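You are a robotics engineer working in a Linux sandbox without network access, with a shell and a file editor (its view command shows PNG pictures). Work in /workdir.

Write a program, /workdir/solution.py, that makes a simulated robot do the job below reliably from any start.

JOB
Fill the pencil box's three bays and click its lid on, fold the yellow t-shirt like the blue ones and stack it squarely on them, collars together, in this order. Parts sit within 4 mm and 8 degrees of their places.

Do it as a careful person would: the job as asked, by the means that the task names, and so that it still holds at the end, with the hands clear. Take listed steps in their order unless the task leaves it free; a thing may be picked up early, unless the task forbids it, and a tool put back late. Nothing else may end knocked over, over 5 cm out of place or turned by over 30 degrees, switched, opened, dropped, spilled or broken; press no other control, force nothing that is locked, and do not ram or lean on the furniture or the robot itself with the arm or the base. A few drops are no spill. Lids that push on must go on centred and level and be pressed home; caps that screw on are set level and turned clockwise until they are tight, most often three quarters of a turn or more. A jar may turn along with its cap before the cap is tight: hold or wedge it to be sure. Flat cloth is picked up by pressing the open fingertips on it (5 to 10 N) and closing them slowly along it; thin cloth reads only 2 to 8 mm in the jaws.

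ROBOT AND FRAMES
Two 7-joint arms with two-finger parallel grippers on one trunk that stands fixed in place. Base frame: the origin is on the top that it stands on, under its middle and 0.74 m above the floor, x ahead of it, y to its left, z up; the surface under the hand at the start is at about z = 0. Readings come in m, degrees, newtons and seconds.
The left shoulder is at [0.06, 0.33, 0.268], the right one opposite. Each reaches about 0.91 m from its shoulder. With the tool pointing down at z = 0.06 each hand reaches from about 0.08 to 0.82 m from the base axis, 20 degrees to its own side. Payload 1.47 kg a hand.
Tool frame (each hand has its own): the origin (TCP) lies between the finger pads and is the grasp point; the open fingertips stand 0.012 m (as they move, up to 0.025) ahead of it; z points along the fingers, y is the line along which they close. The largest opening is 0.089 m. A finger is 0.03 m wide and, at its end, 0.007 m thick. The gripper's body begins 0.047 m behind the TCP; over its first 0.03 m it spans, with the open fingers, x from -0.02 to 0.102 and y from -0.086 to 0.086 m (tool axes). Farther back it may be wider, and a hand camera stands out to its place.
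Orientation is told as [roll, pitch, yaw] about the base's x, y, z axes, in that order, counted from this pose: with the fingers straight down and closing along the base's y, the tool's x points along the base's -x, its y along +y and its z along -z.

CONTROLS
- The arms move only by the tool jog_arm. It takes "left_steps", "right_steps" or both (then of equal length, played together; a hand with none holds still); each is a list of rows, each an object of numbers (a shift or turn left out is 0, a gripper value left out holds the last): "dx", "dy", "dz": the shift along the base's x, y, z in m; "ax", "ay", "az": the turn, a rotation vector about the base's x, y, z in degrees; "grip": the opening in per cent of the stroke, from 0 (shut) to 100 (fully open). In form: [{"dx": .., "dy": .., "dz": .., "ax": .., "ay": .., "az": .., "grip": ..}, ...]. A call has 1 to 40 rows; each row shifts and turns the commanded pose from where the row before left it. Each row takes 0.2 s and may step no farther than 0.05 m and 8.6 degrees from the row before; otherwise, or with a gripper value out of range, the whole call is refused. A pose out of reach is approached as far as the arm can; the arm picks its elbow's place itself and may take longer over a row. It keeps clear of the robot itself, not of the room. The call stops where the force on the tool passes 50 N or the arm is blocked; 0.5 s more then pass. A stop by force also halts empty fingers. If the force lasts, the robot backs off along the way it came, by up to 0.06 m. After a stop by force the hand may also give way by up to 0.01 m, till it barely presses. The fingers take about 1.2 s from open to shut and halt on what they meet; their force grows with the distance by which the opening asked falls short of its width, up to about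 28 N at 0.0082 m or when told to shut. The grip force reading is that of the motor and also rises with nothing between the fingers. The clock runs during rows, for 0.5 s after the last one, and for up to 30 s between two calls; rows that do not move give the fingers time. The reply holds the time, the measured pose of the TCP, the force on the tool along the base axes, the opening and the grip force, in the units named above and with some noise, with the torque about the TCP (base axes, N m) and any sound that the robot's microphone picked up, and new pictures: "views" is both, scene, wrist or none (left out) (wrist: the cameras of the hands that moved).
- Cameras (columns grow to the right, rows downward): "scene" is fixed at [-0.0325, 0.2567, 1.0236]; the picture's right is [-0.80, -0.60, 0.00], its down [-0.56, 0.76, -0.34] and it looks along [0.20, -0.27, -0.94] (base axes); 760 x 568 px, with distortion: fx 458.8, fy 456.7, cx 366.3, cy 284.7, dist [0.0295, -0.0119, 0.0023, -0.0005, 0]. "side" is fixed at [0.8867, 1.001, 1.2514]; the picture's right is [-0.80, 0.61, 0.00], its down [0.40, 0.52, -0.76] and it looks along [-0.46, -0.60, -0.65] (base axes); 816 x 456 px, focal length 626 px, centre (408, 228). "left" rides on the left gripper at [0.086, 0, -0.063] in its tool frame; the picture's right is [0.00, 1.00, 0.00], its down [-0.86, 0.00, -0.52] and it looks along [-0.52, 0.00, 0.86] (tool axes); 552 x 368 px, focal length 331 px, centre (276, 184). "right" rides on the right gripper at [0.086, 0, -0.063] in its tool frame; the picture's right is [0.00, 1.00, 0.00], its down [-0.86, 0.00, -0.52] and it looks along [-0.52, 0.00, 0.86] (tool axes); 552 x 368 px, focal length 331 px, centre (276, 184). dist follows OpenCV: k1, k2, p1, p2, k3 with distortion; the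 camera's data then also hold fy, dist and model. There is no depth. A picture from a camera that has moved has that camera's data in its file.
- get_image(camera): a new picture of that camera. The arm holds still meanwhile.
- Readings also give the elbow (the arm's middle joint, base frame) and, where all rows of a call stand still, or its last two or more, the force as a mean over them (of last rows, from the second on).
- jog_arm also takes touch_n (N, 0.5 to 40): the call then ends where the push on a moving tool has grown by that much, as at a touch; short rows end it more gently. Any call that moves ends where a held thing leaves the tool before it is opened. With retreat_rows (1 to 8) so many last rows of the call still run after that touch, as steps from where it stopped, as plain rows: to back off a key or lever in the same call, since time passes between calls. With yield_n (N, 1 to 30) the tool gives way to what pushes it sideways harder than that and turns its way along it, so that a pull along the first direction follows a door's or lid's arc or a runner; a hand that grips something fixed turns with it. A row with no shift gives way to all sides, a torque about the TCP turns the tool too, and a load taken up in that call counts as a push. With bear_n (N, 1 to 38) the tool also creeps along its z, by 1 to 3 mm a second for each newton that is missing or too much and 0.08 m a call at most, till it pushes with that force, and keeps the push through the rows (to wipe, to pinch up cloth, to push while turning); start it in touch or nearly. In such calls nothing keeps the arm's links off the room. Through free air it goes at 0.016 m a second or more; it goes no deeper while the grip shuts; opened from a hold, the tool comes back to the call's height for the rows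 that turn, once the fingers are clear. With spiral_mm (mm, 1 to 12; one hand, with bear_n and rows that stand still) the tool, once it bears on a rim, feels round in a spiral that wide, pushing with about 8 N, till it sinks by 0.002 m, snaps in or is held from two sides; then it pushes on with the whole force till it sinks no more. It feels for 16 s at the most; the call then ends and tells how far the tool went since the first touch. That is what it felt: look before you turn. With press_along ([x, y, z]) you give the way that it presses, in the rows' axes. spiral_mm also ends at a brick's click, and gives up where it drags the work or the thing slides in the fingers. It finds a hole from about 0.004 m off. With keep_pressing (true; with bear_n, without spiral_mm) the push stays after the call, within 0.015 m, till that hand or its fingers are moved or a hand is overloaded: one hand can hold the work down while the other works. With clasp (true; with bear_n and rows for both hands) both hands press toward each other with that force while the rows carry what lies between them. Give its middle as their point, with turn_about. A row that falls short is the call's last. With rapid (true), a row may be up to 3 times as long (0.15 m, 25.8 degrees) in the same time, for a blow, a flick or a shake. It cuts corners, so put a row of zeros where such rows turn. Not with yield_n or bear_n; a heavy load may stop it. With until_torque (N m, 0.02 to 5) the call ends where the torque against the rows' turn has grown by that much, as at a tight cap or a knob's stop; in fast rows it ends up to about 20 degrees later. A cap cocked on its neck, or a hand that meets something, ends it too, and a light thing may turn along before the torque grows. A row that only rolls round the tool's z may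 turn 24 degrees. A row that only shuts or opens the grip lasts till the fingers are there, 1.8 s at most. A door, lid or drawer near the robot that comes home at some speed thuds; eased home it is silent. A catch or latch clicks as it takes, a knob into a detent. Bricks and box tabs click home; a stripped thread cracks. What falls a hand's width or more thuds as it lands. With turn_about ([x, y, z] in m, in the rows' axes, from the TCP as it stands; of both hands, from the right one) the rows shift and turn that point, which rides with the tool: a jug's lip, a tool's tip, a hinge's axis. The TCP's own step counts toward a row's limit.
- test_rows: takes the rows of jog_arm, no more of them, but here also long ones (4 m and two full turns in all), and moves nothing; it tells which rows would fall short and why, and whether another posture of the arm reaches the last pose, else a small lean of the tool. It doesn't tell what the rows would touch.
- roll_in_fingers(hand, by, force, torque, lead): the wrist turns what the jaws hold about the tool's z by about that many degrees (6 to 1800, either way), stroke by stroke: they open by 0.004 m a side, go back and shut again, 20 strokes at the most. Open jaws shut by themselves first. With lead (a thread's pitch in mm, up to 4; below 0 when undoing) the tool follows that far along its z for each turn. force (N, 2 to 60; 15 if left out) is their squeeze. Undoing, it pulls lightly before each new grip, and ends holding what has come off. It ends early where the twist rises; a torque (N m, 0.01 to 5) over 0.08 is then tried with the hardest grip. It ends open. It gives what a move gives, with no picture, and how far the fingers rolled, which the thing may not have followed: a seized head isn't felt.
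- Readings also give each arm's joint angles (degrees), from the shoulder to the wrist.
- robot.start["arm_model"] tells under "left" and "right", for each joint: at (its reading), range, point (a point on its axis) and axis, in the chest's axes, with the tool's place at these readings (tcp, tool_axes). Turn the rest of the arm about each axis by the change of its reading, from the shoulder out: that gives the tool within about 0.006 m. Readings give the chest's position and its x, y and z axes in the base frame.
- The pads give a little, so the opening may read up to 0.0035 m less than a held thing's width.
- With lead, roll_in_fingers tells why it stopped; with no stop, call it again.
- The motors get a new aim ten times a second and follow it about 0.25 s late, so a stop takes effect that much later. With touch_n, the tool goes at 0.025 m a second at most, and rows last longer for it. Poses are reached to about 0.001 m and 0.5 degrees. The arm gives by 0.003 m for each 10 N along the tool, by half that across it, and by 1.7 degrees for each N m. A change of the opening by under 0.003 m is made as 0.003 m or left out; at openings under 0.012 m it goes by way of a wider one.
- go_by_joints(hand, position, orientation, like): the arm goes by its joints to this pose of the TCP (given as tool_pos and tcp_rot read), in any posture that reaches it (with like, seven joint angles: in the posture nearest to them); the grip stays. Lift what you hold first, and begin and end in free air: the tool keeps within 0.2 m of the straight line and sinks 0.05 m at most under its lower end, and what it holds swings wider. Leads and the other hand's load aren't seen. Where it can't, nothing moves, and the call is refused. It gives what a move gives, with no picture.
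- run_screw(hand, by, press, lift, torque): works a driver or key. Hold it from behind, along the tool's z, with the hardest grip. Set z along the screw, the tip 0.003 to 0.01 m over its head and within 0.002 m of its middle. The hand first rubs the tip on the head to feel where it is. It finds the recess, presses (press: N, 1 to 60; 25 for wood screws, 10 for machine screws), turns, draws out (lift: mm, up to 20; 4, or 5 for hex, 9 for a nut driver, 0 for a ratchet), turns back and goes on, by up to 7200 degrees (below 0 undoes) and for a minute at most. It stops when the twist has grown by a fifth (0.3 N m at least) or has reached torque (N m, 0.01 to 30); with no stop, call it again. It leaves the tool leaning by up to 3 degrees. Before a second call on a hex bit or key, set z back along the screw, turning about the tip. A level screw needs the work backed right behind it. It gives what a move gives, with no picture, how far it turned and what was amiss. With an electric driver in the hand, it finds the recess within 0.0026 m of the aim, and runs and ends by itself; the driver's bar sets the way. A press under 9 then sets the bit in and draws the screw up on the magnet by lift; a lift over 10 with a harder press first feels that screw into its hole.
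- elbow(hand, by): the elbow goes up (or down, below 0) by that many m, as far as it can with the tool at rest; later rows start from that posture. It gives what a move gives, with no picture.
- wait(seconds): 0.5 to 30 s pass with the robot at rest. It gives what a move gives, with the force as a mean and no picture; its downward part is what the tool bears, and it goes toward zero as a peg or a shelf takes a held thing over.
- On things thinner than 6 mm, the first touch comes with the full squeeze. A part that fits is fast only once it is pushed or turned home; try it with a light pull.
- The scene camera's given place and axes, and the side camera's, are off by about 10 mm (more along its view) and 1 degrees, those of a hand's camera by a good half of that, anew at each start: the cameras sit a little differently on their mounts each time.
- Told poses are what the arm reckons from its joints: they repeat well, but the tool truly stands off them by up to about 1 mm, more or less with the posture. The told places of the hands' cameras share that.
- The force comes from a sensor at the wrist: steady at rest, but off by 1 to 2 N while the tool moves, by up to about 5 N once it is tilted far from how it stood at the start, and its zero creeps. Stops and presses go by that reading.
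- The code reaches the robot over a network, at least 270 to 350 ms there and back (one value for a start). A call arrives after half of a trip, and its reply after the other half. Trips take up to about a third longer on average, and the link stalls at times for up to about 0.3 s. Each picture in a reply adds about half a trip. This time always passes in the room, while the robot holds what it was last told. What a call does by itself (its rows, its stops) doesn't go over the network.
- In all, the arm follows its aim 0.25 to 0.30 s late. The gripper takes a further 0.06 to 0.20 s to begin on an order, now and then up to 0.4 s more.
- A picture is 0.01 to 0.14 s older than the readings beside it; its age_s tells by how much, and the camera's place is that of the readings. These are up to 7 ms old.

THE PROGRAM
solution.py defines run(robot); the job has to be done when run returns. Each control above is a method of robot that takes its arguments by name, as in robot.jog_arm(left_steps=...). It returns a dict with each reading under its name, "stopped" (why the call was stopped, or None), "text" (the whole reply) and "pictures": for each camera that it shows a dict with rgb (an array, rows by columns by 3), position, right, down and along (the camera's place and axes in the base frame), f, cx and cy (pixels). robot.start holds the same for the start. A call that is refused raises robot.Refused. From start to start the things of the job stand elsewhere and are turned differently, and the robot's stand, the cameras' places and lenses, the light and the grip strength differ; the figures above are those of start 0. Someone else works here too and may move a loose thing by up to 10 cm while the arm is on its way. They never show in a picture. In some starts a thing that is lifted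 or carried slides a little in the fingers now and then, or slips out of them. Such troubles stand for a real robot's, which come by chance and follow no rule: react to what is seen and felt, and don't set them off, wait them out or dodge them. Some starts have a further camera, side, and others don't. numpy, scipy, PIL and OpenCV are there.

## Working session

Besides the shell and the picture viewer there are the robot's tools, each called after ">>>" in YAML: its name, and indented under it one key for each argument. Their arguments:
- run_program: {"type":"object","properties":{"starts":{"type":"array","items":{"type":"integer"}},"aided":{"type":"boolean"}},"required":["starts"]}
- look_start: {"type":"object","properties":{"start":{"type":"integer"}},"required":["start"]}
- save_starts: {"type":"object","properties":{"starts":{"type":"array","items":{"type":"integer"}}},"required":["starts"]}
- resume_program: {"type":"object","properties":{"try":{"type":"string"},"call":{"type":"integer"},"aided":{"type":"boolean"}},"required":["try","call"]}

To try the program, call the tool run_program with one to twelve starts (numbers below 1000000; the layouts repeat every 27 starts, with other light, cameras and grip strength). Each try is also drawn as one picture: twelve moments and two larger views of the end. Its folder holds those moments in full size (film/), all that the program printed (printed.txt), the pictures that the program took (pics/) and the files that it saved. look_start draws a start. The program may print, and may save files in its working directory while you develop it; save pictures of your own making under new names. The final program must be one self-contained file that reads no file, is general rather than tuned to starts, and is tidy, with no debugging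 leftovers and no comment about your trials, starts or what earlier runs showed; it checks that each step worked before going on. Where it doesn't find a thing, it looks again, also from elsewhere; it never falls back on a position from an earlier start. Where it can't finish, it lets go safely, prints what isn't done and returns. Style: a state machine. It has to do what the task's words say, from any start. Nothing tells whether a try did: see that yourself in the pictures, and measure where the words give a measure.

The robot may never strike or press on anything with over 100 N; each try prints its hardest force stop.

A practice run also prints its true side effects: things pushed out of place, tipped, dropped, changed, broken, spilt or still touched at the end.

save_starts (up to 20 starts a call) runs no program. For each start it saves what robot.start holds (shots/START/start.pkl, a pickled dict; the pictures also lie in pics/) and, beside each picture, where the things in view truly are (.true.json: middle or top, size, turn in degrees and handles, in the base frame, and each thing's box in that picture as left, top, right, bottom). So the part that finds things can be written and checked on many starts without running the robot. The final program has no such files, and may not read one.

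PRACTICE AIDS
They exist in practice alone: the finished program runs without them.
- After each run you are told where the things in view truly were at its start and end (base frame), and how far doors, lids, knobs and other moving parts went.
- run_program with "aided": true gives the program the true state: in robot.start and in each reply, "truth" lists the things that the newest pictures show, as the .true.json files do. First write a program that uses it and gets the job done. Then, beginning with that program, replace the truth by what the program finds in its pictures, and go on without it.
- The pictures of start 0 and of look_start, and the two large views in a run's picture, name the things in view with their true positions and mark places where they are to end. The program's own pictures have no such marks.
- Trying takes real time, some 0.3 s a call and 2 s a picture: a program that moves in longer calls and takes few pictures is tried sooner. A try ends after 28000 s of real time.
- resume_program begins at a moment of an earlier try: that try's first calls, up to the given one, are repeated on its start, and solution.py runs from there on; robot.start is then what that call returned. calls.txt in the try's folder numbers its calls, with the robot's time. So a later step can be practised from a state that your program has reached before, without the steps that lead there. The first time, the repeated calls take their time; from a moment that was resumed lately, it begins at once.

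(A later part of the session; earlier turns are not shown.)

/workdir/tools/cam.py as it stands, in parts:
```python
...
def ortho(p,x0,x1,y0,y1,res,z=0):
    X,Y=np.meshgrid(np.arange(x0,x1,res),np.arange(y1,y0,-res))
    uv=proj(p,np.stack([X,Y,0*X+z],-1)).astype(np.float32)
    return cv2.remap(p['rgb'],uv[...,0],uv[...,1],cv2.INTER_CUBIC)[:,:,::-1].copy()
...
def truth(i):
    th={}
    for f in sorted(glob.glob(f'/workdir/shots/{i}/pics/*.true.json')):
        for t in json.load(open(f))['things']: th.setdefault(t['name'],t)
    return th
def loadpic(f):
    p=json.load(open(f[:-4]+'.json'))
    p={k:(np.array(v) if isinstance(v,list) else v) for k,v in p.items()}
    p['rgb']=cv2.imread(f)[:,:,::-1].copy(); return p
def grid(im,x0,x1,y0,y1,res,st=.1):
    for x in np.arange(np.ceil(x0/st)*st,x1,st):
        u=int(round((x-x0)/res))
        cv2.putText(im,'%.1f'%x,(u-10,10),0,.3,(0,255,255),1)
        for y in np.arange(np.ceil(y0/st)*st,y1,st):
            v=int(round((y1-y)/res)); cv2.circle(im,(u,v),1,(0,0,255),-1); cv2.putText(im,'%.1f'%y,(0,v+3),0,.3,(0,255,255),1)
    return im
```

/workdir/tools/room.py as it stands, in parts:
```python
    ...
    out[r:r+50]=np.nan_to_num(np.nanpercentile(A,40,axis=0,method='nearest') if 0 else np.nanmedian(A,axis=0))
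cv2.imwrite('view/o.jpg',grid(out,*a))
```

>>> run_program:
  starts: [1,2,7,10,15,18,19,20,21,22,23]
  aided: true

```text
start 1: the program ran to its end; ended at 33 s after 13 calls; force stops 0; side effects: none; picture: runs/006_start1/film.png
truly, at the start (base frame, m): pencil box middle [0.292, 0.092, 0.007], turned 159.0 degrees; flat highlighter middle [0.244, -0.025, 0.014], turned 135.0 degrees; small glue stick middle [0.234, -0.085, 0.016], turned 135.0 degrees; school eraser middle [0.393, -0.113, 0.008], turned -132.0 degrees; pencil box lid middle [0.166, -0.102, 0.019], turned 135.0 degrees; yellow t-shirt middle [-0.073, 0.165, 0.032], its own corners (two of the hem, then the upper outer ends) [[-0.01, 0.213, 0.001], [-0.065, 0.166, 0.001], [-0.169, 0.219, 0.001], [0.015, 0.132, 0.001]], the middle of its top edge [-0.155, 0.137, 0.005], 21% lying open; school things board middle [0.202, -0.067, 0.006], turned 135.0 degrees
truly, at the end (base frame, m): pencil box middle [0.292, 0.092, 0.007], turned 159.0 degrees; flat highlighter middle [0.244, -0.025, 0.014], turned 135.0 degrees; small glue stick middle [0.234, -0.085, 0.016], turned 135.0 degrees; school eraser middle [0.393, -0.113, 0.008], turned -132.0 degrees; pencil box lid middle [0.166, -0.102, 0.019], turned 135.0 degrees; yellow t-shirt middle [-0.503, 0.248, 0.018], its own corners (two of the hem, then the upper outer ends) [[-0.338, 0.167, 0.002], [-0.473, 0.277, 0.002], [-0.655, 0.41, 0.001], [-0.434, 0.097, 0.001]], the middle of its top edge [-0.553, 0.29, 0.001], 35% lying open; school things board middle [0.202, -0.067, 0.006], turned 135.0 degrees
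wall clock 00:09:10
  #1 go_by_joints real 2.1 (2) t=2.3  ('l', [-0.0341, 0.1772, 0.2371], [0.0, 0.0, 0.0], 0.0887) 
  #2 get_image real 1.1 (4) t=None  
    shirt {'centre': [-0.073, 0.165, 0.032], 'top_z': 0.111, 'own_corners': [[-0.01, 0.213, 0.001], [-0.065, 0.166, 0.001], [-0.169, 0.219, 0.001], [0.015, 0.132, 0.001]], 'lies_open': 0.21, 'neck': [-0.155, 0.137, 0.005]}
drag from [-0.15   0.208] dr,lean [0. 0.]
  #3 jog_arm real 2.0 (6) t=4.8  ('l', [-0.0337, 0.1769, 0.2371], [0.1, 0.1, 0.1], 0.04) 
  #4 go_by_joints real 2.3 (8) t=6.7  ('l', [-0.1496, 0.208, 0.1417], [-0.1, 0.2, 0.4], 0.04) 
  #5 jog_arm real 6.7 (15) t=8.1  ('l', [-0.1504, 0.2078, 0.0346], [-0.1, 0.3, 1.2], 0.04) 
  #6 jog_arm real 16.5 (31) t=9.5 stopped in row 2 (left hand): the force on the tool changed by as much as was asked; the commanded pose now lies on the row's line, as far along as the tool got ('l', [-0.1506, 0.208, 0.0303], [0.2, -0.2, 2.9], 0.0403) 
  #7 jog_arm real 200.7 (232) t=18.2  ('l', [-0.151, 0.2079, 0.0299], [0.8, 0.1, 7.2], 0.0068) 
  #8 jog_arm real 74.8 (307) t=22.3  ('l', [-0.3063, 0.1325, 0.619], [0.3, -0.1, -0.7], 0.0056) 
  #9 get_image real 8.7 (316) t=None  
    shirt {'centre': [-0.306, 0.111, 0.377], 'top_z': 0.62, 'own_corners': [[-0.268, 0.158, 0.171], [-0.323, 0.153, 0.323], [-0.319, 0.132, 0.586], [-0.32, 0.068, 0.173]], 'lies_open': 0.1, 'neck': [-0.326, 0.163, 0.383]}
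  #10 jog_arm real 48.6 (364) t=27.4  ('l', [-0.6488, 0.3989, 0.0422], [-0.4, -0.3, 1.5], 0.0056) 
  #11 jog_arm real 29.0 (393) t=30.4  ('l', [-0.6464, 0.401, 0.1581], [-0.2, 0.0, 0.2], 0.0397) 
  #12 go_by_joints real 2.3 (396) t=32.7  ('l', [-0.4144, 0.2159, 0.4501], [-0.5, 0.1, 0.1], 0.0397) 
  #13 get_image real 1.8 (397) t=None  
    shirt {'centre': [-0.503, 0.248, 0.018], 'top_z': 0.066, 'own_corners': [[-0.338, 0.167, 0.002], [-0.473, 0.277, 0.002], [-0.655, 0.41, 0.001], [-0.434, 0.097, 0.001]], 'lies_open': 0.35, 'neck': [-0.553, 0.29, 0.001]}

start 2: the program ran to its end; ended at 43 s after 14 calls; force stops 0; side effects: none; picture: runs/006_start2/film.png
truly, at the start (base frame, m): pencil box middle [0.315, 0.091, 0.007], turned 128.0 degrees; flat highlighter middle [0.246, -0.029, 0.014], turned 133.0 degrees; small glue stick middle [0.234, -0.088, 0.016], turned 133.0 degrees; school eraser middle [0.186, 0.107, 0.008], turned -40.0 degrees; pencil box lid middle [0.166, -0.104, 0.019], turned 133.0 degrees; yellow t-shirt middle [-0.058, 0.177, 0.032], its own corners (two of the hem, then the upper outer ends) [[-0.001, 0.233, 0.001], [-0.05, 0.179, 0.001], [-0.16, 0.218, 0.001], [0.034, 0.156, 0.001]], the middle of its top edge [-0.136, 0.139, 0.005], 21% lying open; school things board middle [0.203, -0.07, 0.006], turned 133.0 degrees
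truly, at the end (base frame, m): pencil box middle [0.315, 0.091, 0.007], turned 128.0 degrees; flat highlighter middle [0.246, -0.029, 0.014], turned 133.0 degrees; small glue stick middle [0.234, -0.088, 0.016], turned 133.0 degrees; school eraser middle [0.186, 0.107, 0.008], turned -40.0 degrees; pencil box lid middle [0.166, -0.104, 0.019], turned 133.0 degrees; yellow t-shirt middle [-0.509, 0.314, 0.013], its own corners (two of the hem, then the upper outer ends) [[-0.414, 0.306, 0.035], [-0.425, 0.225, 0.002], [-0.332, 0.227, 0.01], [-0.575, 0.418, 0.024]], the middle of its top edge [-0.548, 0.269, 0.023], 37% lying open; school things board middle [0.203, -0.07, 0.006], turned 133.0 degrees
wall clock 00:09:41
  #1 go_by_joints real 2.4 (3) t=2.8  ('l', [0.1644, 0.195, 0.3702], [0.0, 0.0, 0.3], 0.089) 
  #2 go_by_joints real 2.2 (5) t=5.1  ('l', [-0.0469, 0.2005, 0.239], [-0.1, -0.2, -0.1], 0.089) 
  #3 get_image real 1.5 (6) t=None  
    shirt {'centre': [-0.058, 0.177, 0.032], 'top_z': 0.111, 'own_corners': [[-0.001, 0.233, 0.001], [-0.05, 0.179, 0.001], [-0.16, 0.218, 0.001], [0.034, 0.156, 0.001]], 'lies_open': 0.21, 'neck': [-0.136, 0.139, 0.005]}
drag from [0.013 0.161] dr,lean [45. 15.]
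  #4 jog_arm real 2.2 (9) t=7.6  ('l', [-0.047, 0.2006, 0.2388], [-0.1, -0.3, 0.0], 0.0397) 
  #5 go_by_joints real 6.6 (16) t=14.1  ('l', [0.0154, 0.1558, 0.1455], [-0.2, 0.0, 0.1], 0.0397) 
  #6 jog_arm real 12.3 (28) t=15.5  ('l', [0.0155, 0.1565, 0.0371], [0.4, 0.4, 1.6], 0.04) 
  #7 jog_arm real 34.2 (62) t=17.0 stopped in row 2 (left hand): the force on the tool changed by as much as was asked; the commanded pose now lies on the row's line, as far along as the tool got ('l', [0.0157, 0.1553, 0.0322], [0.8, -0.1, 2.7], 0.0397) 
  #8 jog_arm real 236.7 (299) t=25.9  ('l', [0.0158, 0.1553, 0.0321], [-0.8, -0.5, 7.2], 0.0067) 
  #9 jog_arm real 66.9 (366) t=30.1  ('l', [-0.2997, 0.1474, 0.6178], [-0.5, 0.3, -0.3], 0.0061) 
  #10 get_image real 8.3 (374) t=None  
    shirt {'centre': [-0.303, 0.148, 0.405], 'top_z': 0.609, 'own_corners': [[-0.241, 0.117, 0.336], [-0.321, 0.184, 0.184], [-0.268, 0.157, 0.218], [-0.28, 0.14, 0.568]], 'lies_open': 0.11, 'neck': [-0.333, 0.1, 0.42]}
  #11 jog_arm real 43.9 (418) t=36.0  ('l', [-0.629, 0.4254, 0.0401], [0.3, 0.1, 1.2], 0.0061) 
  #12 jog_arm real 17.1 (435) t=38.9  ('l', [-0.6293, 0.4263, 0.1583], [0.2, 0.1, -0.3], 0.04) 
  #13 go_by_joints real 3.7 (439) t=42.3  ('l', [-0.4036, 0.2348, 0.4496], [-0.2, 0.2, -0.1], 0.04) 
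  #14 get_image real 1.7 (441) t=None  
    shirt {'centre': [-0.509, 0.314, 0.013], 'top_z': 0.043, 'own_corners': [[-0.414, 0.306, 0.035], [-0.425, 0.225, 0.002], [-0.332, 0.227, 0.01], [-0.575, 0.418, 0.024]], 'lies_open': 0.37, 'neck': [-0.548, 0.269, 0.023]}

start 7: the program ran to its end; ended at 29 s after 13 calls; force stops 0; side effects: none; picture: runs/006_start7/film.png
truly, at the start (base frame, m): pencil box middle [0.327, 0.03, 0.007], turned 148.0 degrees; flat highlighter middle [0.247, -0.021, 0.014], turned 131.0 degrees; small glue stick middle [0.232, -0.08, 0.016], turned 131.0 degrees; school eraser middle [0.138, -0.196, 0.008], turned -161.0 degrees; pencil box lid middle [0.164, -0.093, 0.019], turned 131.0 degrees; yellow t-shirt middle [-0.112, 0.158, 0.032], its own corners (two of the hem, then the upper outer ends) [[-0.043, 0.198, 0.001], [-0.104, 0.158, 0.001], [-0.2, 0.225, 0.001], [-0.029, 0.114, 0.001]], the middle of its top edge [-0.197, 0.142, 0.005], 20% lying open; school things board middle [0.202, -0.06, 0.006], turned 131.0 degrees
truly, at the end (base frame, m): pencil box middle [0.327, 0.03, 0.007], turned 148.0 degrees; flat highlighter middle [0.247, -0.021, 0.014], turned 131.0 degrees; small glue stick middle [0.232, -0.08, 0.016], turned 131.0 degrees; school eraser middle [0.138, -0.196, 0.008], turned -161.0 degrees; pencil box lid middle [0.164, -0.093, 0.019], turned 131.0 degrees; yellow t-shirt middle [-0.105, 0.159, 0.024], its own corners (two of the hem, then the upper outer ends) [[-0.033, 0.199, 0.001], [-0.1, 0.166, 0.002], [-0.185, 0.234, 0.001], [-0.023, 0.112, 0.001]], the middle of its top edge [-0.192, 0.151, 0.005], 21% lying open; school things board middle [0.202, -0.06, 0.006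], turned 131.0 degrees
wall clock 00:09:42
  #1 go_by_joints real 1.9 (2) t=2.1  ('l', [-0.0494, 0.1749, 0.2311], [0.1, 0.1, -0.3], 0.0889) 
  #2 get_image real 1.1 (3) t=None  
    shirt {'centre': [-0.112, 0.158, 0.032], 'top_z': 0.111, 'own_corners': [[-0.043, 0.198, 0.001], [-0.104, 0.158, 0.001], [-0.2, 0.225, 0.001], [-0.029, 0.114, 0.001]], 'lies_open': 0.2, 'neck': [-0.197, 0.142, 0.005]}
drag from [-0.175  0.146] dr,lean [0. 0.]
  #3 jog_arm real 2.1 (6) t=4.8  ('l', [-0.0491, 0.1745, 0.2313], [0.2, 0.3, -0.2], 0.0406) 
  #4 go_by_joints real 1.9 (7) t=6.9  ('l', [-0.1758, 0.1457, 0.1425], [-0.2, 0.1, 0.2], 0.0406) 
  #5 jog_arm real 16.1 (24) t=8.4  ('l', [-0.1762, 0.1442, 0.0402], [3.3, 1.2, 18.9], 0.0421) 
  #6 jog_arm real 50.7 (74) t=10.1 stopped in row 2 (left hand): the force on the tool changed by as much as was asked; the commanded pose now lies on the row's line, as far along as the tool got ('l', [-0.1784, 0.1438, 0.0304], [0.0, -0.1, 5.3], 0.0417) 
  #7 jog_arm real 129.4 (204) t=14.6  ('l', [-0.1794, 0.1427, 0.0308], [-2.1, 0.1, 7.1], 0.0) 
  #8 jog_arm real 26.0 (230) t=16.0 stopped in row 4 (left hand): the held thing left the tool; the commanded pose is now the measured one ('l', [-0.1724, 0.1482, 0.1262], [0.1, 0.3, -0.3], 0.0) 
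  #9 get_image real 10.2 (240) t=None  
    shirt {'centre': [-0.105, 0.159, 0.024], 'top_z': 0.079, 'own_corners': [[-0.033, 0.199, 0.001], [-0.1, 0.166, 0.002], [-0.185, 0.234, 0.001], [-0.023, 0.112, 0.001]], 'lies_open': 0.21, 'neck': [-0.192, 0.151, 0.005]}
  #10 jog_arm real 8.3 (248) t=22.6  ('l', [-0.6118, 0.4641, 0.0409], [0.0, -0.2, -0.1], 0.0) 
  #11 jog_arm real 3.9 (252) t=25.5  ('l', [-0.6123, 0.4636, 0.1594], [-0.1, -0.6, -0.7], 0.0402) 
  #12 go_by_joints real 2.7 (255) t=28.3  ('l', [-0.4167, 0.2714, 0.4523], [0.2, 0.2, -0.2], 0.0402) 
  #13 get_image real 2.0 (257) t=None  
    shirt {'centre': [-0.105, 0.159, 0.024], 'top_z': 0.079, 'own_corners': [[-0.033, 0.199, 0.001], [-0.1, 0.166, 0.002], [-0.185, 0.234, 0.001], [-0.023, 0.112, 0.001]], 'lies_open': 0.21, 'neck': [-0.192, 0.151, 0.005]}

start 10: the program ran to its end; ended at 45 s after 16 calls; force stops 0; side effects: none; picture: runs/006_start10/film.png
truly, at the start (base frame, m): pencil box middle [0.294, 0.061, 0.007], turned 135.0 degrees; flat highlighter middle [0.245, -0.019, 0.014], turned 105.0 degrees; small glue stick middle [0.218, -0.083, 0.016], turned 132.0 degrees; school eraser middle [0.378, 0.072, 0.008], turned -14.0 degrees; pencil box lid middle [0.149, -0.097, 0.019], turned 132.0 degrees; yellow t-shirt middle [-0.104, 0.186, 0.032], its own corners (two of the hem, then the upper outer ends) [[-0.035, 0.225, 0.001], [-0.096, 0.186, 0.001], [-0.192, 0.253, 0.001], [-0.021, 0.141, 0.001]], the middle of its top edge [-0.19, 0.17, 0.005], 21% lying open; school things board middle [0.187, -0.064, 0.006], turned 132.0 degrees
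truly, at the end (base frame, m): pencil box middle [0.294, 0.061, 0.007], turned 135.0 degrees; flat highlighter middle [0.245, -0.019, 0.014], turned 105.0 degrees; small glue stick middle [0.218, -0.083, 0.016], turned 132.0 degrees; school eraser middle [0.378, 0.072, 0.008], turned -14.0 degrees; pencil box lid middle [0.149, -0.097, 0.019], turned 132.0 degrees; yellow t-shirt middle [-0.481, 0.298, 0.019], its own corners (two of the hem, then the upper outer ends) [[-0.38, 0.246, 0.002], [-0.484, 0.272, 0.002], [-0.65, 0.469, 0.013], [-0.373, 0.17, 0.001]], the middle of its top edge [-0.434, 0.378, 0.003], 33% lying open; school things board middle [0.187, -0.064, 0.006], turned 132.0 degrees
wall clock 00:09:09
  #1 go_by_joints real 3.7 (4) t=4.4  ('l', [0.237, 0.0448, 0.2116], [-0.1, -0.1, -0.1], 0.0887) 
  #2 go_by_joints real 3.0 (7) t=7.3  ('l', [0.0623, 0.1687, 0.1647], [-0.2, -0.1, -0.1], 0.0887) 
  #3 go_by_joints real 2.7 (10) t=9.0  ('l', [-0.0129, 0.1741, 0.1888], [-0.1, -0.1, -0.3], 0.0887) 
  #4 go_by_joints real 2.0 (12) t=10.9  ('l', [-0.0632, 0.1909, 0.2367], [-0.1, -0.2, 0.1], 0.0887) 
  #5 get_image real 1.1 (13) t=None  
    shirt {'centre': [-0.104, 0.186, 0.032], 'top_z': 0.111, 'own_corners': [[-0.035, 0.225, 0.001], [-0.096, 0.186, 0.001], [-0.192, 0.253, 0.001], [-0.021, 0.141, 0.001]], 'lies_open': 0.21, 'neck': [-0.19, 0.17, 0.005]}
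drag from [-0.174  0.24 ] dr,lean [0. 0.]
  #6 jog_arm real 1.8 (15) t=13.4  ('l', [-0.0632, 0.1908, 0.2366], [-0.1, -0.4, 0.1], 0.0405) 
  #7 go_by_joints real 3.5 (19) t=16.3  ('l', [-0.1743, 0.2401, 0.1423], [-0.1, -0.1, 0.1], 0.0405) 
  #8 jog_arm real 6.3 (25) t=17.8  ('l', [-0.1747, 0.2388, 0.0337], [0.0, 0.0, 0.4], 0.0408) 
  #9 jog_arm real 16.7 (42) t=19.3 stopped in row 2 (left hand): the force on the tool changed by as much as was asked; the commanded pose now lies on the row's line, as far along as the tool got ('l', [-0.1754, 0.2391, 0.0272], [0.1, 0.3, 4.1], 0.0352) 
  #10 jog_arm real 178.0 (220) t=27.8  ('l', [-0.1759, 0.239, 0.0275], [-0.3, 1.0, 6.7], 0.0067) 
  #11 jog_arm real 77.5 (297) t=31.8  ('l', [-0.3114, 0.1608, 0.6173], [-0.1, 0.1, -0.5], 0.0065) 
  #12 get_image real 9.2 (306) t=None  
    shirt {'centre': [-0.291, 0.138, 0.377], 'top_z': 0.616, 'own_corners': [[-0.328, 0.205, 0.162], [-0.359, 0.142, 0.308], [-0.329, 0.172, 0.608], [-0.256, 0.125, 0.183]], 'lies_open': 0.11, 'neck': [-0.259, 0.202, 0.407]}
  #13 jog_arm real 63.8 (370) t=37.7  ('l', [-0.6367, 0.4476, 0.0403], [0.0, 0.0, 0.3], 0.0065) 
  #14 jog_arm real 23.0 (393) t=40.5  ('l', [-0.6361, 0.4464, 0.1593], [0.1, 0.1, -0.7], 0.0405) 
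  #15 go_by_joints real 3.0 (396) t=43.9  ('l', [-0.4149, 0.2498, 0.4492], [-0.1, -0.2, 0.0], 0.0405) 
  #16 get_image real 2.2 (398) t=None  
    shirt {'centre': [-0.481, 0.298, 0.019], 'top_z': 0.056, 'own_corners': [[-0.38, 0.246, 0.002], [-0.484, 0.272, 0.002], [-0.65, 0.469, 0.013], [-0.373, 0.17, 0.001]], 'lies_open': 0.33, 'neck': [-0.434, 0.378, 0.003]}

start 15: the program ran to its end; ended at 35 s after 13 calls; force stops 0; side effects: none; picture: runs/006_start15/film.png
truly, at the start (base frame, m): pencil box middle [0.281, 0.055, 0.007], turned 133.0 degrees; flat highlighter middle [0.389, 0.055, 0.008], turned -53.0 degrees; small glue stick middle [0.232, -0.079, 0.016], turned 137.0 degrees; school eraser middle [0.388, -0.105, 0.008], turned 15.0 degrees; pencil box lid middle [0.165, -0.099, 0.019], turned 137.0 degrees; yellow t-shirt middle [-0.1, 0.184, 0.032], its own corners (two of the hem, then the upper outer ends) [[-0.032, 0.224, 0.001], [-0.093, 0.184, 0.001], [-0.189, 0.25, 0.001], [-0.017, 0.14, 0.001]], the middle of its top edge [-0.186, 0.167, 0.005], 20% lying open; school things board middle [0.199, -0.063, 0.006], turned 137.0 degrees
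truly, at the end (base frame, m): pencil box middle [0.281, 0.055, 0.007], turned 133.0 degrees; flat highlighter middle [0.389, 0.055, 0.008], turned -53.0 degrees; small glue stick middle [0.232, -0.079, 0.016], turned 137.0 degrees; school eraser middle [0.388, -0.105, 0.008], turned 15.0 degrees; pencil box lid middle [0.165, -0.099, 0.019], turned 137.0 degrees; yellow t-shirt middle [-0.53, 0.285, 0.017], its own corners (two of the hem, then the upper outer ends) [[-0.533, 0.174, 0.002], [-0.398, 0.223, 0.001], [-0.391, 0.168, 0.009], [-0.65, 0.338, 0.023]], the middle of its top edge [-0.587, 0.221, 0.002], 34% lying open; school things board middle [0.199, -0.063, 0.006], turned 137.0 degrees
wall clock 00:09:41
  #1 go_by_joints real 2.1 (2) t=2.4  ('l', [-0.0591, 0.1903, 0.2366], [0.2, 0.0, -0.1], 0.0888) 
  #2 get_image real 1.1 (3) t=None  
    shirt {'centre': [-0.1, 0.184, 0.032], 'top_z': 0.111, 'own_corners': [[-0.032, 0.224, 0.001], [-0.093, 0.184, 0.001], [-0.189, 0.25, 0.001], [-0.017, 0.14, 0.001]], 'lies_open': 0.2, 'neck': [-0.186, 0.167, 0.005]}
drag from [-0.036  0.15 ] dr,lean [ 0. 30.]
  #3 jog_arm real 1.7 (5) t=5.1  ('l', [-0.059, 0.1902, 0.2366], [0.1, 0.0, 0.0], 0.0396) 
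  #4 go_by_joints real 3.2 (9) t=7.2  ('l', [-0.0268, 0.1451, 0.1462], [0.0, 0.1, -0.1], 0.0396) 
  #5 jog_arm real 7.0 (16) t=8.6  ('l', [-0.0264, 0.1447, 0.0388], [-0.1, -0.2, -0.1], 0.04) 
  #6 jog_arm real 18.0 (34) t=10.2 stopped in row 2 (left hand): the force on the tool changed by as much as was asked; the commanded pose now lies on the row's line, as far along as the tool got ('l', [-0.0262, 0.1442, 0.033], [-0.5, -0.3, 2.8], 0.04) 
  #7 jog_arm real 225.3 (259) t=18.9  ('l', [-0.0268, 0.1445, 0.0332], [0.3, 1.1, 8.1], 0.0078) 
  #8 jog_arm real 72.5 (332) t=23.2  ('l', [-0.317, 0.1184, 0.6175], [-0.4, 0.0, -0.7], 0.0067) 
  #9 get_image real 9.1 (341) t=None  
    shirt {'centre': [-0.318, 0.115, 0.397], 'top_z': 0.604, 'own_corners': [[-0.328, 0.06, 0.327], [-0.297, 0.164, 0.176], [-0.297, 0.11, 0.207], [-0.3, 0.078, 0.574]], 'lies_open': 0.12, 'neck': [-0.351, 0.059, 0.408]}
  #10 jog_arm real 47.8 (388) t=28.3  ('l', [-0.6657, 0.3759, 0.0411], [-0.4, 0.0, 1.8], 0.0044) 
  #11 jog_arm real 24.5 (413) t=32.1  ('l', [-0.6641, 0.3738, 0.1573], [-0.2, 0.0, -0.2], 0.0403) 
  #12 go_by_joints real 1.8 (415) t=34.8  ('l', [-0.4058, 0.2121, 0.4458], [-0.1, 0.1, -0.2], 0.0403) 
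  #13 get_image real 1.6 (417) t=None  
    shirt {'centre': [-0.53, 0.285, 0.017], 'top_z': 0.049, 'own_corners': [[-0.533, 0.174, 0.002], [-0.398, 0.223, 0.001], [-0.391, 0.168, 0.009], [-0.65, 0.338, 0.023]], 'lies_open': 0.34, 'neck': [-0.587, 0.221, 0.002]}

start 18: the program ran to its end; ended at 32 s after 13 calls; force stops 0; side effects: none; picture: runs/006_start18/film.png
truly, at the start (base frame, m): pencil box middle [0.348, 0.047, 0.007], turned 137.0 degrees; flat highlighter middle [0.167, 0.052, 0.008], turned -133.0 degrees; small glue stick middle [0.234, -0.085, 0.016], turned 135.0 degrees; school eraser middle [0.173, -0.022, 0.014], turned 135.0 degrees; pencil box lid middle [0.166, -0.102, 0.019], turned 135.0 degrees; yellow t-shirt middle [-0.067, 0.174, 0.032], its own corners (two of the hem, then the upper outer ends) [[-0.016, 0.235, 0.001], [-0.06, 0.176, 0.001], [-0.173, 0.205, 0.001], [0.026, 0.161, 0.001]], the middle of its top edge [-0.142, 0.128, 0.005], 20% lying open; school things board middle [0.202, -0.067, 0.006], turned 135.0 degrees
truly, at the end (base frame, m): pencil box middle [0.348, 0.047, 0.007], turned 137.0 degrees; flat highlighter middle [0.167, 0.052, 0.008], turned -133.0 degrees; small glue stick middle [0.234, -0.085, 0.016], turned 135.0 degrees; school eraser middle [0.173, -0.022, 0.014], turned 135.0 degrees; pencil box lid middle [0.166, -0.102, 0.019], turned 135.0 degrees; yellow t-shirt middle [-0.585, 0.313, 0.018], its own corners (two of the hem, then the upper outer ends) [[-0.579, 0.338, 0.006], [-0.619, 0.343, 0.002], [-0.507, 0.156, 0.001], [-0.523, 0.376, 0.001]], the middle of its top edge [-0.497, 0.221, 0.006], 30% lying open; school things board middle [0.202, -0.067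, 0.006], turned 135.0 degrees
wall clock 00:09:34
  #1 go_by_joints real 2.7 (3) t=2.4  ('l', [-0.0275, 0.1859, 0.237], [0.4, 0.1, 0.0], 0.0888) 
  #2 get_image real 1.3 (4) t=None  
    shirt {'centre': [-0.067, 0.174, 0.032], 'top_z': 0.111, 'own_corners': [[-0.016, 0.235, 0.001], [-0.06, 0.176, 0.001], [-0.173, 0.205, 0.001], [0.026, 0.161, 0.001]], 'lies_open': 0.2, 'neck': [-0.142, 0.128, 0.005]}
drag from [-0.03   0.218] dr,lean [  0. -30.]
  #3 jog_arm real 2.1 (6) t=5.0  ('l', [-0.0273, 0.1858, 0.237], [0.1, 0.0, 0.0], 0.0404) 
  #4 go_by_joints real 4.4 (11) t=9.3  ('l', [-0.0371, 0.2098, 0.1461], [0.3, 0.3, 0.1], 0.0404) 
  #5 jog_arm real 11.6 (23) t=10.8  ('l', [-0.0376, 0.2095, 0.0408], [0.1, 0.6, 5.8], 0.0404) 
  #6 jog_arm real 27.8 (50) t=12.1 stopped in row 1 (left hand): the force on the tool changed by as much as was asked; the commanded pose now lies on the row's line, as far along as the tool got ('l', [-0.0377, 0.2088, 0.0401], [0.4, 0.0, 4.1], 0.0392) 
  #7 jog_arm real 120.2 (171) t=16.0  ('l', [-0.0371, 0.2094, 0.0387], [1.7, -1.4, 8.0], 0.008) 
  #8 jog_arm real 99.4 (270) t=20.5  ('l', [-0.3068, 0.1321, 0.6175], [-0.2, -0.3, -0.8], 0.0068) 
  #9 get_image real 16.0 (286) t=None  
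    shirt {'centre': [-0.328, 0.101, 0.496], 'top_z': 0.646, 'own_corners': [[-0.344, 0.122, 0.505], [-0.385, 0.14, 0.443], [-0.334, 0.027, 0.336], [-0.28, 0.164, 0.38]], 'lies_open': 0.12, 'neck': [-0.308, 0.072, 0.377]}
  #10 jog_arm real 62.0 (348) t=25.8  ('l', [-0.6481, 0.4002, 0.0412], [-0.5, -0.4, 1.4], 0.0068) 
  #11 jog_arm real 36.6 (385) t=28.8  ('l', [-0.6465, 0.4002, 0.1579], [0.0, 0.1, -0.6], 0.0396) 
  #12 go_by_joints real 2.8 (387) t=31.0  ('l', [-0.4253, 0.2804, 0.4499], [-0.5, -0.2, 0.0], 0.0396) 
  #13 get_image real 1.9 (389) t=None  
    shirt {'centre': [-0.585, 0.313, 0.018], 'top_z': 0.073, 'own_corners': [[-0.579, 0.338, 0.006], [-0.619, 0.343, 0.002], [-0.507, 0.156, 0.001], [-0.523, 0.376, 0.001]], 'lies_open': 0.3, 'neck': [-0.497, 0.221, 0.006]}

start 19: the program ran to its end; ended at 32 s after 14 calls; force stops 0; side effects: none; picture: runs/006_start19/film.png
truly, at the start (base frame, m): pencil box middle [0.287, 0.082, 0.007], turned 135.0 degrees; flat highlighter middle [0.269, -0.031, 0.014], turned 108.0 degrees; small glue stick middle [0.234, -0.085, 0.016], turned 135.0 degrees; school eraser middle [0.147, 0.093, 0.008], turned -179.0 degrees; pencil box lid middle [0.166, -0.103, 0.019], turned 135.0 degrees; yellow t-shirt middle [-0.091, 0.132, 0.032], its own corners (two of the hem, then the upper outer ends) [[-0.02, 0.166, 0.001], [-0.083, 0.131, 0.001], [-0.174, 0.204, 0.001], [-0.011, 0.081, 0.001]], the middle of its top edge [-0.177, 0.121, 0.005], 21% lying open; school things board middle [0.202, -0.067, 0.006], turned 135.0 degrees
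truly, at the end (base frame, m): pencil box middle [0.287, 0.082, 0.007], turned 135.0 degrees; flat highlighter middle [0.269, -0.031, 0.014], turned 108.0 degrees; small glue stick middle [0.234, -0.085, 0.016], turned 135.0 degrees; school eraser middle [0.147, 0.093, 0.008], turned -179.0 degrees; pencil box lid middle [0.166, -0.103, 0.019], turned 135.0 degrees; yellow t-shirt middle [-0.568, 0.362, 0.023], its own corners (two of the hem, then the upper outer ends) [[-0.515, 0.375, 0.002], [-0.53, 0.34, 0.031], [-0.65, 0.337, 0.001], [-0.419, 0.243, 0.004]], the middle of its top edge [-0.656, 0.313, 0.004], 29% lying open; school things board middle [0.202, -0.067, 0.006], turned 135.0 degrees
wall clock 00:09:37
  #1 go_by_joints real 1.8 (2) t=1.9  ('l', [-0.0315, 0.1568, 0.2309], [0.1, -0.4, 0.0], 0.0887) 
  #2 get_image real 1.1 (3) t=None  
    shirt {'centre': [-0.091, 0.132, 0.032], 'top_z': 0.111, 'own_corners': [[-0.02, 0.166, 0.001], [-0.083, 0.131, 0.001], [-0.174, 0.204, 0.001], [-0.011, 0.081, 0.001]], 'lies_open': 0.21, 'neck': [-0.177, 0.121, 0.005]}
drag from [-0.155  0.124] dr,lean [0. 0.]
  #3 jog_arm real 1.5 (5) t=4.5  ('l', [-0.031, 0.1565, 0.2311], [0.2, -0.4, 0.1], 0.0405) 
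  #4 go_by_joints real 2.3 (7) t=6.7  ('l', [-0.1604, 0.1651, 0.1805], [-0.7, -0.3, 0.4], 0.0405) 
  #5 go_by_joints real 2.8 (10) t=8.5  ('l', [-0.1552, 0.1232, 0.1421], [-0.1, 0.1, -0.1], 0.0405) 
  #6 jog_arm real 11.4 (21) t=9.9  ('l', [-0.1564, 0.124, 0.0358], [-0.3, 0.0, 4.0], 0.0408) 
  #7 jog_arm real 29.7 (51) t=11.3 stopped in row 2 (left hand): the force on the tool changed by as much as was asked; the commanded pose now lies on the row's line, as far along as the tool got ('l', [-0.1569, 0.1233, 0.0342], [-0.5, 0.6, 2.6], 0.0372) 
  #8 jog_arm real 125.4 (176) t=15.0  ('l', [-0.1564, 0.1234, 0.033], [-0.4, 1.9, 7.2], 0.0088) 
  #9 jog_arm real 87.4 (264) t=18.9  ('l', [-0.3062, 0.1313, 0.618], [1.1, 0.7, -1.1], 0.008) 
  #10 get_image real 12.0 (276) t=None  
    shirt {'centre': [-0.28, 0.127, 0.514], 'top_z': 0.618, 'own_corners': [[-0.296, 0.179, 0.406], [-0.266, 0.117, 0.471], [-0.375, 0.131, 0.503], [-0.253, 0.113, 0.313]], 'lies_open': 0.1, 'neck': [-0.362, 0.111, 0.536]}
  #11 jog_arm real 72.8 (349) t=24.2  ('l', [-0.6479, 0.3987, 0.0402], [0.2, -0.3, 1.6], 0.008) 
  #12 jog_arm real 39.8 (388) t=27.9  ('l', [-0.6475, 0.3985, 0.1579], [-0.1, -0.3, -0.1], 0.04) 
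  #13 go_by_joints real 3.8 (392) t=31.6  ('l', [-0.3881, 0.2531, 0.445], [0.4, -0.5, -0.3], 0.04) 
  #14 get_image real 1.9 (394) t=None  
    shirt {'centre': [-0.568, 0.362, 0.023], 'top_z': 0.093, 'own_corners': [[-0.515, 0.375, 0.002], [-0.53, 0.34, 0.031], [-0.65, 0.337, 0.001], [-0.419, 0.243, 0.004]], 'lies_open': 0.29, 'neck': [-0.656, 0.313, 0.004]}

start 20: the program ran to its end; ended at 30 s after 13 calls; force stops 0; side effects: none; picture: runs/006_start20/film.png
truly, at the start (base frame, m): pencil box middle [0.303, 0.034, 0.007], turned 129.0 degrees; flat highlighter middle [0.234, -0.021, 0.014], turned 138.0 degrees; small glue stick middle [0.227, -0.081, 0.016], turned 138.0 degrees; school eraser middle [0.434, -0.005, 0.008], turned 97.0 degrees; pencil box lid middle [0.16, -0.102, 0.019], turned 138.0 degrees; yellow t-shirt middle [-0.082, 0.144, 0.032], its own corners (two of the hem, then the upper outer ends) [[-0.016, 0.187, 0.001], [-0.074, 0.144, 0.001], [-0.174, 0.205, 0.001], [0.004, 0.105, 0.001]], the middle of its top edge [-0.166, 0.122, 0.005], 21% lying open; school things board middle [0.194, -0.065, 0.006], turned 138.0 degrees
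truly, at the end (base frame, m): pencil box middle [0.303, 0.034, 0.007], turned 129.0 degrees; flat highlighter middle [0.234, -0.021, 0.014], turned 138.0 degrees; small glue stick middle [0.227, -0.081, 0.016], turned 138.0 degrees; school eraser middle [0.434, -0.005, 0.008], turned 97.0 degrees; pencil box lid middle [0.16, -0.102, 0.019], turned 138.0 degrees; yellow t-shirt middle [-0.532, 0.21, 0.017], its own corners (two of the hem, then the upper outer ends) [[-0.353, 0.141, 0.003], [-0.492, 0.203, 0.004], [-0.697, 0.388, 0.001], [-0.469, 0.081, 0.001]], the middle of its top edge [-0.559, 0.261, 0.002], 32% lying open; school things board middle [0.194, -0.065, 0.006], turned 138.0 degrees
wall clock 00:09:10
  #1 go_by_joints real 2.1 (2) t=1.9  ('l', [-0.0223, 0.1696, 0.2312], [0.6, -0.3, 0.6], 0.0887) 
  #2 get_image real 1.1 (4) t=None  
    shirt {'centre': [-0.082, 0.144, 0.032], 'top_z': 0.111, 'own_corners': [[-0.016, 0.187, 0.001], [-0.074, 0.144, 0.001], [-0.174, 0.205, 0.001], [0.004, 0.105, 0.001]], 'lies_open': 0.21, 'neck': [-0.166, 0.122, 0.005]}
drag from [-0.156  0.193] dr,lean [0. 0.]
  #3 jog_arm real 2.1 (6) t=4.6  ('l', [-0.0223, 0.1685, 0.2309], [0.7, 0.0, -0.1], 0.0305) 
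  #4 go_by_joints real 1.8 (8) t=6.4  ('l', [-0.1556, 0.1934, 0.1423], [0.0, -0.1, -0.1], 0.0305) 
  #5 jog_arm real 6.7 (14) t=7.9  ('l', [-0.1557, 0.1924, 0.0343], [0.1, -0.2, 0.8], 0.0305) 
  #6 jog_arm real 18.3 (33) t=9.4 stopped in row 2 (left hand): the force on the tool changed by as much as was asked; the commanded pose now lies on the row's line, as far along as the tool got ('l', [-0.1564, 0.1922, 0.0296], [0.1, -0.2, 2.6], 0.0305) 
  #7 jog_arm real 100.3 (133) t=14.1  ('l', [-0.1568, 0.1914, 0.0289], [0.7, -0.5, 6.1], 0.0027) 
  #8 jog_arm real 82.3 (215) t=18.2  ('l', [-0.3248, 0.1069, 0.6181], [0.4, 1.3, -0.8], 0.0027) 
  #9 get_image real 9.3 (225) t=None  
    shirt {'centre': [-0.328, 0.085, 0.378], 'top_z': 0.615, 'own_corners': [[-0.281, 0.145, 0.172], [-0.34, 0.124, 0.32], [-0.345, 0.129, 0.576], [-0.365, 0.053, 0.174]], 'lies_open': 0.1, 'neck': [-0.311, 0.146, 0.388]}
  #10 jog_arm real 75.3 (300) t=24.2  ('l', [-0.6789, 0.3572, 0.0405], [0.6, -0.1, -0.3], 0.0027) 
  #11 jog_arm real 33.6 (334) t=27.2  ('l', [-0.6772, 0.3568, 0.1588], [0.3, 0.0, -0.8], 0.03) 
  #12 go_by_joints real 4.5 (338) t=29.5  ('l', [-0.4376, 0.1846, 0.4508], [1.2, -1.6, -0.4], 0.03) 
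  #13 get_image real 2.0 (340) t=None  
    shirt {'centre': [-0.532, 0.21, 0.017], 'top_z': 0.057, 'own_corners': [[-0.353, 0.141, 0.003], [-0.492, 0.203, 0.004], [-0.697, 0.388, 0.001], [-0.469, 0.081, 0.001]], 'lies_open': 0.32, 'neck': [-0.559, 0.261, 0.002]}

start 21: the program ran to its end; ended at 42 s after 14 calls; force stops 0; side effects: none; picture: runs/006_start21/film.png
truly, at the start (base frame, m): pencil box middle [0.335, 0.045, 0.007], turned 148.0 degrees; flat highlighter middle [0.239, -0.021, 0.014], turned 136.0 degrees; small glue stick middle [0.229, -0.081, 0.016], turned 136.0 degrees; school eraser middle [0.175, -0.296, 0.008], turned 168.0 degrees; pencil box lid middle [0.162, -0.1, 0.019], turned 136.0 degrees; yellow t-shirt middle [-0.068, 0.156, 0.032], its own corners (two of the hem, then the upper outer ends) [[-0.001, 0.198, 0.001], [-0.061, 0.157, 0.001], [-0.159, 0.22, 0.001], [0.017, 0.115, 0.001]], the middle of its top edge [-0.153, 0.137, 0.005], 20% lying open; school things board middle [0.197, -0.064, 0.006], turned 136.0 degrees
truly, at the end (base frame, m): pencil box middle [0.335, 0.045, 0.007], turned 148.0 degrees; flat highlighter middle [0.239, -0.021, 0.014], turned 136.0 degrees; small glue stick middle [0.229, -0.081, 0.016], turned 136.0 degrees; school eraser middle [0.175, -0.296, 0.008], turned 168.0 degrees; pencil box lid middle [0.162, -0.1, 0.019], turned 136.0 degrees; yellow t-shirt middle [-0.651, 0.342, 0.025], its own corners (two of the hem, then the upper outer ends) [[-0.555, 0.4, 0.007], [-0.608, 0.325, 0.006], [-0.555, 0.226, 0.007], [-0.591, 0.361, 0.05]], the middle of its top edge [-0.6, 0.293, 0.03], 22% lying open; school things board middle [0.197, -0.064, 0.006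], turned 136.0 degrees
wall clock 00:09:07
  #1 go_by_joints real 1.7 (2) t=2.1  ('l', [-0.0294, 0.1702, 0.2366], [-0.3, 0.0, -0.2], 0.0888) 
  #2 get_image real 1.0 (3) t=None  
    shirt {'centre': [-0.068, 0.156, 0.032], 'top_z': 0.111, 'own_corners': [[-0.001, 0.198, 0.001], [-0.061, 0.157, 0.001], [-0.159, 0.22, 0.001], [0.017, 0.115, 0.001]], 'lies_open': 0.2, 'neck': [-0.153, 0.137, 0.005]}
drag from [-0.003  0.125] dr,lean [90. 30.]
  #3 jog_arm real 2.5 (7) t=5.7  ('l', [-0.029, 0.1697, 0.2367], [-0.1, 0.0, -0.2], 0.03) 
  #4 go_by_joints real 2.7 (10) t=7.8  ('l', [-0.0479, 0.1827, 0.2239], [-0.1, 0.1, -0.2], 0.03) 
  #5 go_by_joints real 5.3 (15) t=13.0  ('l', [-0.0124, 0.1297, 0.1461], [0.0, 0.1, 0.4], 0.03) 
  #6 jog_arm real 10.1 (25) t=15.2  ('l', [-0.0128, 0.129, 0.0394], [0.6, -0.1, 1.4], 0.03) 
  #7 jog_arm real 18.1 (43) t=16.6 stopped in row 2 (left hand): the force on the tool changed by as much as was asked; the commanded pose now lies on the row's line, as far along as the tool got ('l', [-0.0136, 0.1287, 0.0356], [-0.1, -0.5, 3.3], 0.03) 
  #8 jog_arm real 226.2 (269) t=25.7  ('l', [-0.0126, 0.1277, 0.034], [0.9, 0.0, 8.2], 0.0055) 
  #9 jog_arm real 75.9 (345) t=30.2  ('l', [-0.3147, 0.1254, 0.6171], [-0.2, -0.5, -0.7], 0.0024) 
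  #10 get_image real 8.0 (353) t=None  
    shirt {'centre': [-0.35, 0.137, 0.52], 'top_z': 0.643, 'own_corners': [[-0.325, 0.207, 0.418], [-0.374, 0.182, 0.442], [-0.362, 0.106, 0.371], [-0.289, 0.095, 0.521]], 'lies_open': 0.13, 'neck': [-0.36, 0.145, 0.441]}
  #11 jog_arm real 55.0 (408) t=35.4  ('l', [-0.6591, 0.3876, 0.0412], [-0.1, -0.2, 1.1], 0.0024) 
  #12 jog_arm real 35.3 (444) t=39.2  ('l', [-0.66, 0.3879, 0.1582], [0.3, 0.2, -0.3], 0.0305) 
  #13 go_by_joints real 2.6 (446) t=41.6  ('l', [-0.4359, 0.2722, 0.4496], [0.5, 0.1, 0.4], 0.0305) 
  #14 get_image real 1.5 (448) t=None  
    shirt {'centre': [-0.651, 0.342, 0.025], 'top_z': 0.08, 'own_corners': [[-0.555, 0.4, 0.007], [-0.608, 0.325, 0.006], [-0.555, 0.226, 0.007], [-0.591, 0.361, 0.05]], 'lies_open': 0.22, 'neck': [-0.6, 0.293, 0.03]}

start 22: the program ran to its end; ended at 43 s after 14 calls; force stops 0; side effects: none; picture: runs/006_start22/film.png
truly, at the start (base frame, m): pencil box middle [0.274, 0.063, 0.007], turned 143.0 degrees; flat highlighter middle [0.244, -0.025, 0.014], turned 135.0 degrees; small glue stick middle [0.234, -0.085, 0.016], turned 135.0 degrees; school eraser middle [0.136, -0.196, 0.008], turned 115.0 degrees; pencil box lid middle [0.166, -0.103, 0.019], turned 135.0 degrees; yellow t-shirt middle [-0.09, 0.168, 0.032], its own corners (two of the hem, then the upper outer ends) [[-0.042, 0.232, 0.001], [-0.082, 0.172, 0.001], [-0.197, 0.193, 0.001], [0.005, 0.162, 0.001]], the middle of its top edge [-0.161, 0.119, 0.005], 20% lying open; school things board middle [0.202, -0.067, 0.006], turned 135.0 degrees
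truly, at the end (base frame, m): pencil box middle [0.274, 0.063, 0.007], turned 143.0 degrees; flat highlighter middle [0.244, -0.025, 0.014], turned 135.0 degrees; small glue stick middle [0.234, -0.085, 0.016], turned 135.0 degrees; school eraser middle [0.136, -0.196, 0.008], turned 115.0 degrees; pencil box lid middle [0.166, -0.103, 0.019], turned 135.0 degrees; yellow t-shirt middle [-0.57, 0.316, 0.018], its own corners (two of the hem, then the upper outer ends) [[-0.604, 0.357, 0.003], [-0.555, 0.32, 0.001], [-0.471, 0.13, 0.013], [-0.555, 0.361, 0.001]], the middle of its top edge [-0.496, 0.265, 0.002], 31% lying open; school things board middle [0.202, -0.067, 0.006], turned 135.0 degrees
wall clock 00:09:07
  #1 go_by_joints real 2.0 (2) t=2.4  ('l', [-0.0497, 0.1778, 0.2369], [0.0, 0.4, 0.4], 0.0889) 
  #2 get_image real 1.0 (3) t=None  
    shirt {'centre': [-0.09, 0.168, 0.032], 'top_z': 0.111, 'own_corners': [[-0.042, 0.232, 0.001], [-0.082, 0.172, 0.001], [-0.197, 0.193, 0.001], [0.005, 0.162, 0.001]], 'lies_open': 0.2, 'neck': [-0.161, 0.119, 0.005]}
drag from [-0.055  0.214] dr,lean [20. 30.]
  #3 jog_arm real 2.3 (6) t=5.4  ('l', [-0.0495, 0.1767, 0.2367], [-0.1, 0.2, 0.2], 0.0299) 
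  #4 go_by_joints real 6.6 (13) t=11.3  ('l', [-0.1236, 0.3825, 0.1468], [0.1, -1.0, 0.0], 0.0299) 
  #5 go_by_joints real 3.9 (17) t=14.5  ('l', [-0.0654, 0.2181, 0.1461], [0.3, -0.3, -0.4], 0.0299) 
  #6 jog_arm real 10.4 (27) t=16.0  ('l', [-0.0662, 0.2173, 0.0404], [1.2, -0.8, 3.6], 0.0304) 
  #7 jog_arm real 19.9 (47) t=17.4 stopped in row 2 (left hand): the force on the tool changed by as much as was asked; the commanded pose now lies on the row's line, as far along as the tool got ('l', [-0.0669, 0.217, 0.0388], [0.5, 0.0, 4.5], 0.0304) 
  #8 jog_arm real 232.1 (279) t=25.4  ('l', [-0.0665, 0.2157, 0.0388], [0.2, -1.5, 7.6], 0.0075) 
  #9 jog_arm real 85.8 (365) t=30.8  ('l', [-0.3058, 0.1316, 0.6174], [-0.3, -0.1, -0.6], 0.0065) 
  #10 get_image real 8.0 (373) t=None  
    shirt {'centre': [-0.322, 0.123, 0.462], 'top_z': 0.614, 'own_corners': [[-0.323, 0.172, 0.508], [-0.369, 0.169, 0.378], [-0.318, 0.061, 0.262], [-0.31, 0.17, 0.403]], 'lies_open': 0.11, 'neck': [-0.335, 0.127, 0.367]}
  #11 jog_arm real 45.0 (418) t=36.1  ('l', [-0.6474, 0.3986, 0.0402], [0.0, -0.1, 1.4], 0.006) 
  #12 jog_arm real 22.9 (441) t=39.6  ('l', [-0.648, 0.3994, 0.1588], [0.0, -0.1, -0.2], 0.0299) 
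  #13 go_by_joints real 2.0 (443) t=42.0  ('l', [-0.4255, 0.2797, 0.4482], [0.5, -0.1, -0.4], 0.0299) 
  #14 get_image real 1.6 (445) t=None  
    shirt {'centre': [-0.57, 0.316, 0.018], 'top_z': 0.058, 'own_corners': [[-0.604, 0.357, 0.003], [-0.555, 0.32, 0.001], [-0.471, 0.13, 0.013], [-0.555, 0.361, 0.001]], 'lies_open': 0.31, 'neck': [-0.496, 0.265, 0.002]}

start 23: the program crashed; ended at 5 s after 6 calls; force stops 0; side effects: none; picture: runs/006_start23/film.png
truly, at the start (base frame, m): pencil box middle [0.306, 0.086, 0.007], turned 133.0 degrees; flat highlighter middle [0.245, -0.026, 0.014], turned 130.0 degrees; small glue stick middle [0.229, -0.085, 0.016], turned 130.0 degrees; school eraser middle [0.102, 0.02, 0.008], turned 62.0 degrees; pencil box lid middle [0.161, -0.096, 0.019], turned 130.0 degrees; yellow t-shirt middle [-0.056, 0.167, 0.032], its own corners (two of the hem, then the upper outer ends) [[0.008, 0.213, 0.001], [-0.049, 0.167, 0.001], [-0.151, 0.223, 0.001], [0.031, 0.132, 0.001]], the middle of its top edge [-0.139, 0.14, 0.005], 21% lying open; school things board middle [0.199, -0.064, 0.006], turned 130.0 degrees
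truly, at the end (base frame, m): pencil box middle [0.306, 0.086, 0.007], turned 133.0 degrees; flat highlighter middle [0.245, -0.026, 0.014], turned 130.0 degrees; small glue stick middle [0.229, -0.085, 0.016], turned 130.0 degrees; school eraser middle [0.102, 0.02, 0.008], turned 62.0 degrees; pencil box lid middle [0.161, -0.096, 0.019], turned 130.0 degrees; yellow t-shirt middle [-0.056, 0.167, 0.032], its own corners (two of the hem, then the upper outer ends) [[0.008, 0.213, 0.001], [-0.049, 0.167, 0.001], [-0.151, 0.223, 0.001], [0.031, 0.132, 0.001]], the middle of its top edge [-0.139, 0.14, 0.005], 21% lying open; school things board middle [0.199, -0.064, 0.006], turned 130.0 degrees
wall clock 00:09:10
  #1 go_by_joints was refused: it found no way there; nothing moved
  #2 go_by_joints real 2.0 (3) t=2.2  ('l', [0.1823, 0.1618, 0.313], [0.9, 0.2, 0.8], 0.0889) 
  #3 go_by_joints was refused: it found no way there; nothing moved
  #4 go_by_joints real 1.4 (5) t=3.9  ('l', [0.0716, 0.1532, 0.2766], [0.7, 0.1, 1.5], 0.0889) 
  #5 go_by_joints was refused: it found no way there; nothing moved
  #6 go_by_joints was refused: it found no way there; nothing moved
Traceback (most recent call last):
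  File "solution.py", line 477, in run
    look(rig,h,c,0.33)
    ~~~~^^^^^^^^^^^^^^
  File "solution.py", line 437, in look
    rig.travel(hand,[best[1]],0.07)
    ~~~~~~~~~~^^^^^^^^^^^^^^^^^^^^^
  File "solution.py", line 337, in travel
    self.swing(hand, posture)
    ~~~~~~~~~~^^^^^^^^^^^^^^^
  File "solution.py", line 329, in swing
    self.swing(hand, goal, depth + 1)
    ~~~~~~~~~~^^^^^^^^^^^^^^^^^^^^^^^
  File "solution.py", line 329, in swing
    self.swing(hand, goal, depth + 1)
    ~~~~~~~~~~^^^^^^^^^^^^^^^^^^^^^^^
  File "solution.py", line 328, in swing
    self.swing(hand, (start + goal) / 2, depth + 1)
    ~~~~~~~~~~^^^^^^^^^^^^^^^^^^^^^^^^^^^^^^^^^^^^^
  File "solution.py", line 319, in swing
    reply = self.call("go_by_joints", hand=hand, position=track[-1].tolist(),
  File "solution.py", line 390, in _logged
    try: r=_call(self,control,**a)
           ~~~~~^^^^^^^^^^^^^^^^^^
  File "solution.py", line 200, in call
    raise Setback("%s was refused: %s" % (control, refusal)) from None
<run_path>.Setback: go_by_joints was refused: it found no way there; nothing moved
```

```bash
cd /workdir; python3 - <<'E'
import sys,glob;sys.path.insert(0,'tools')
from cam import *
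ims=[]
for i in (1,10,20,2,15,22):
    f=sorted(glob.glob(f'runs/006_start{i}/pics/*left.png'))[-1]
    a=(-0.75,-0.25,0.02,0.52,0.0008)
    ims.append(grid(ortho(loadpic(f),*a,z=0.01),*a))
cv2.imwrite('view/o.jpg',np.vstack([np.hstack(ims[:3]),np.hstack(ims[3:])]))
ims=[]
for i in (1,10):
    f=sorted(glob.glob(f'runs/006_start{i}/pics/*left.png'))[1]
    t=truth(i)['yellow t-shirt'];c=t['centre']
    a=(c[0]-.15,c[0]+.15,c[1]-.13,c[1]+.13,0.00035)
    im=grid(ortho(loadpic(f),*a,z=0.005),*a)
    for k,p in enumerate(t['own_corners']+[t['neck']]):
        u=(int((p[0]-a[0])/a[4]),int((a[3]-p[1])/a[4]));cv2.circle(im,u,4,(255,0,0),-1);cv2.putText(im,str(k),u,0,.7,(255,0,0),2)
    ims.append(im)
cv2.imwrite('view/a.jpg',np.hstack([i[:740] for i in ims]))
E
```

```text
(no output)
```

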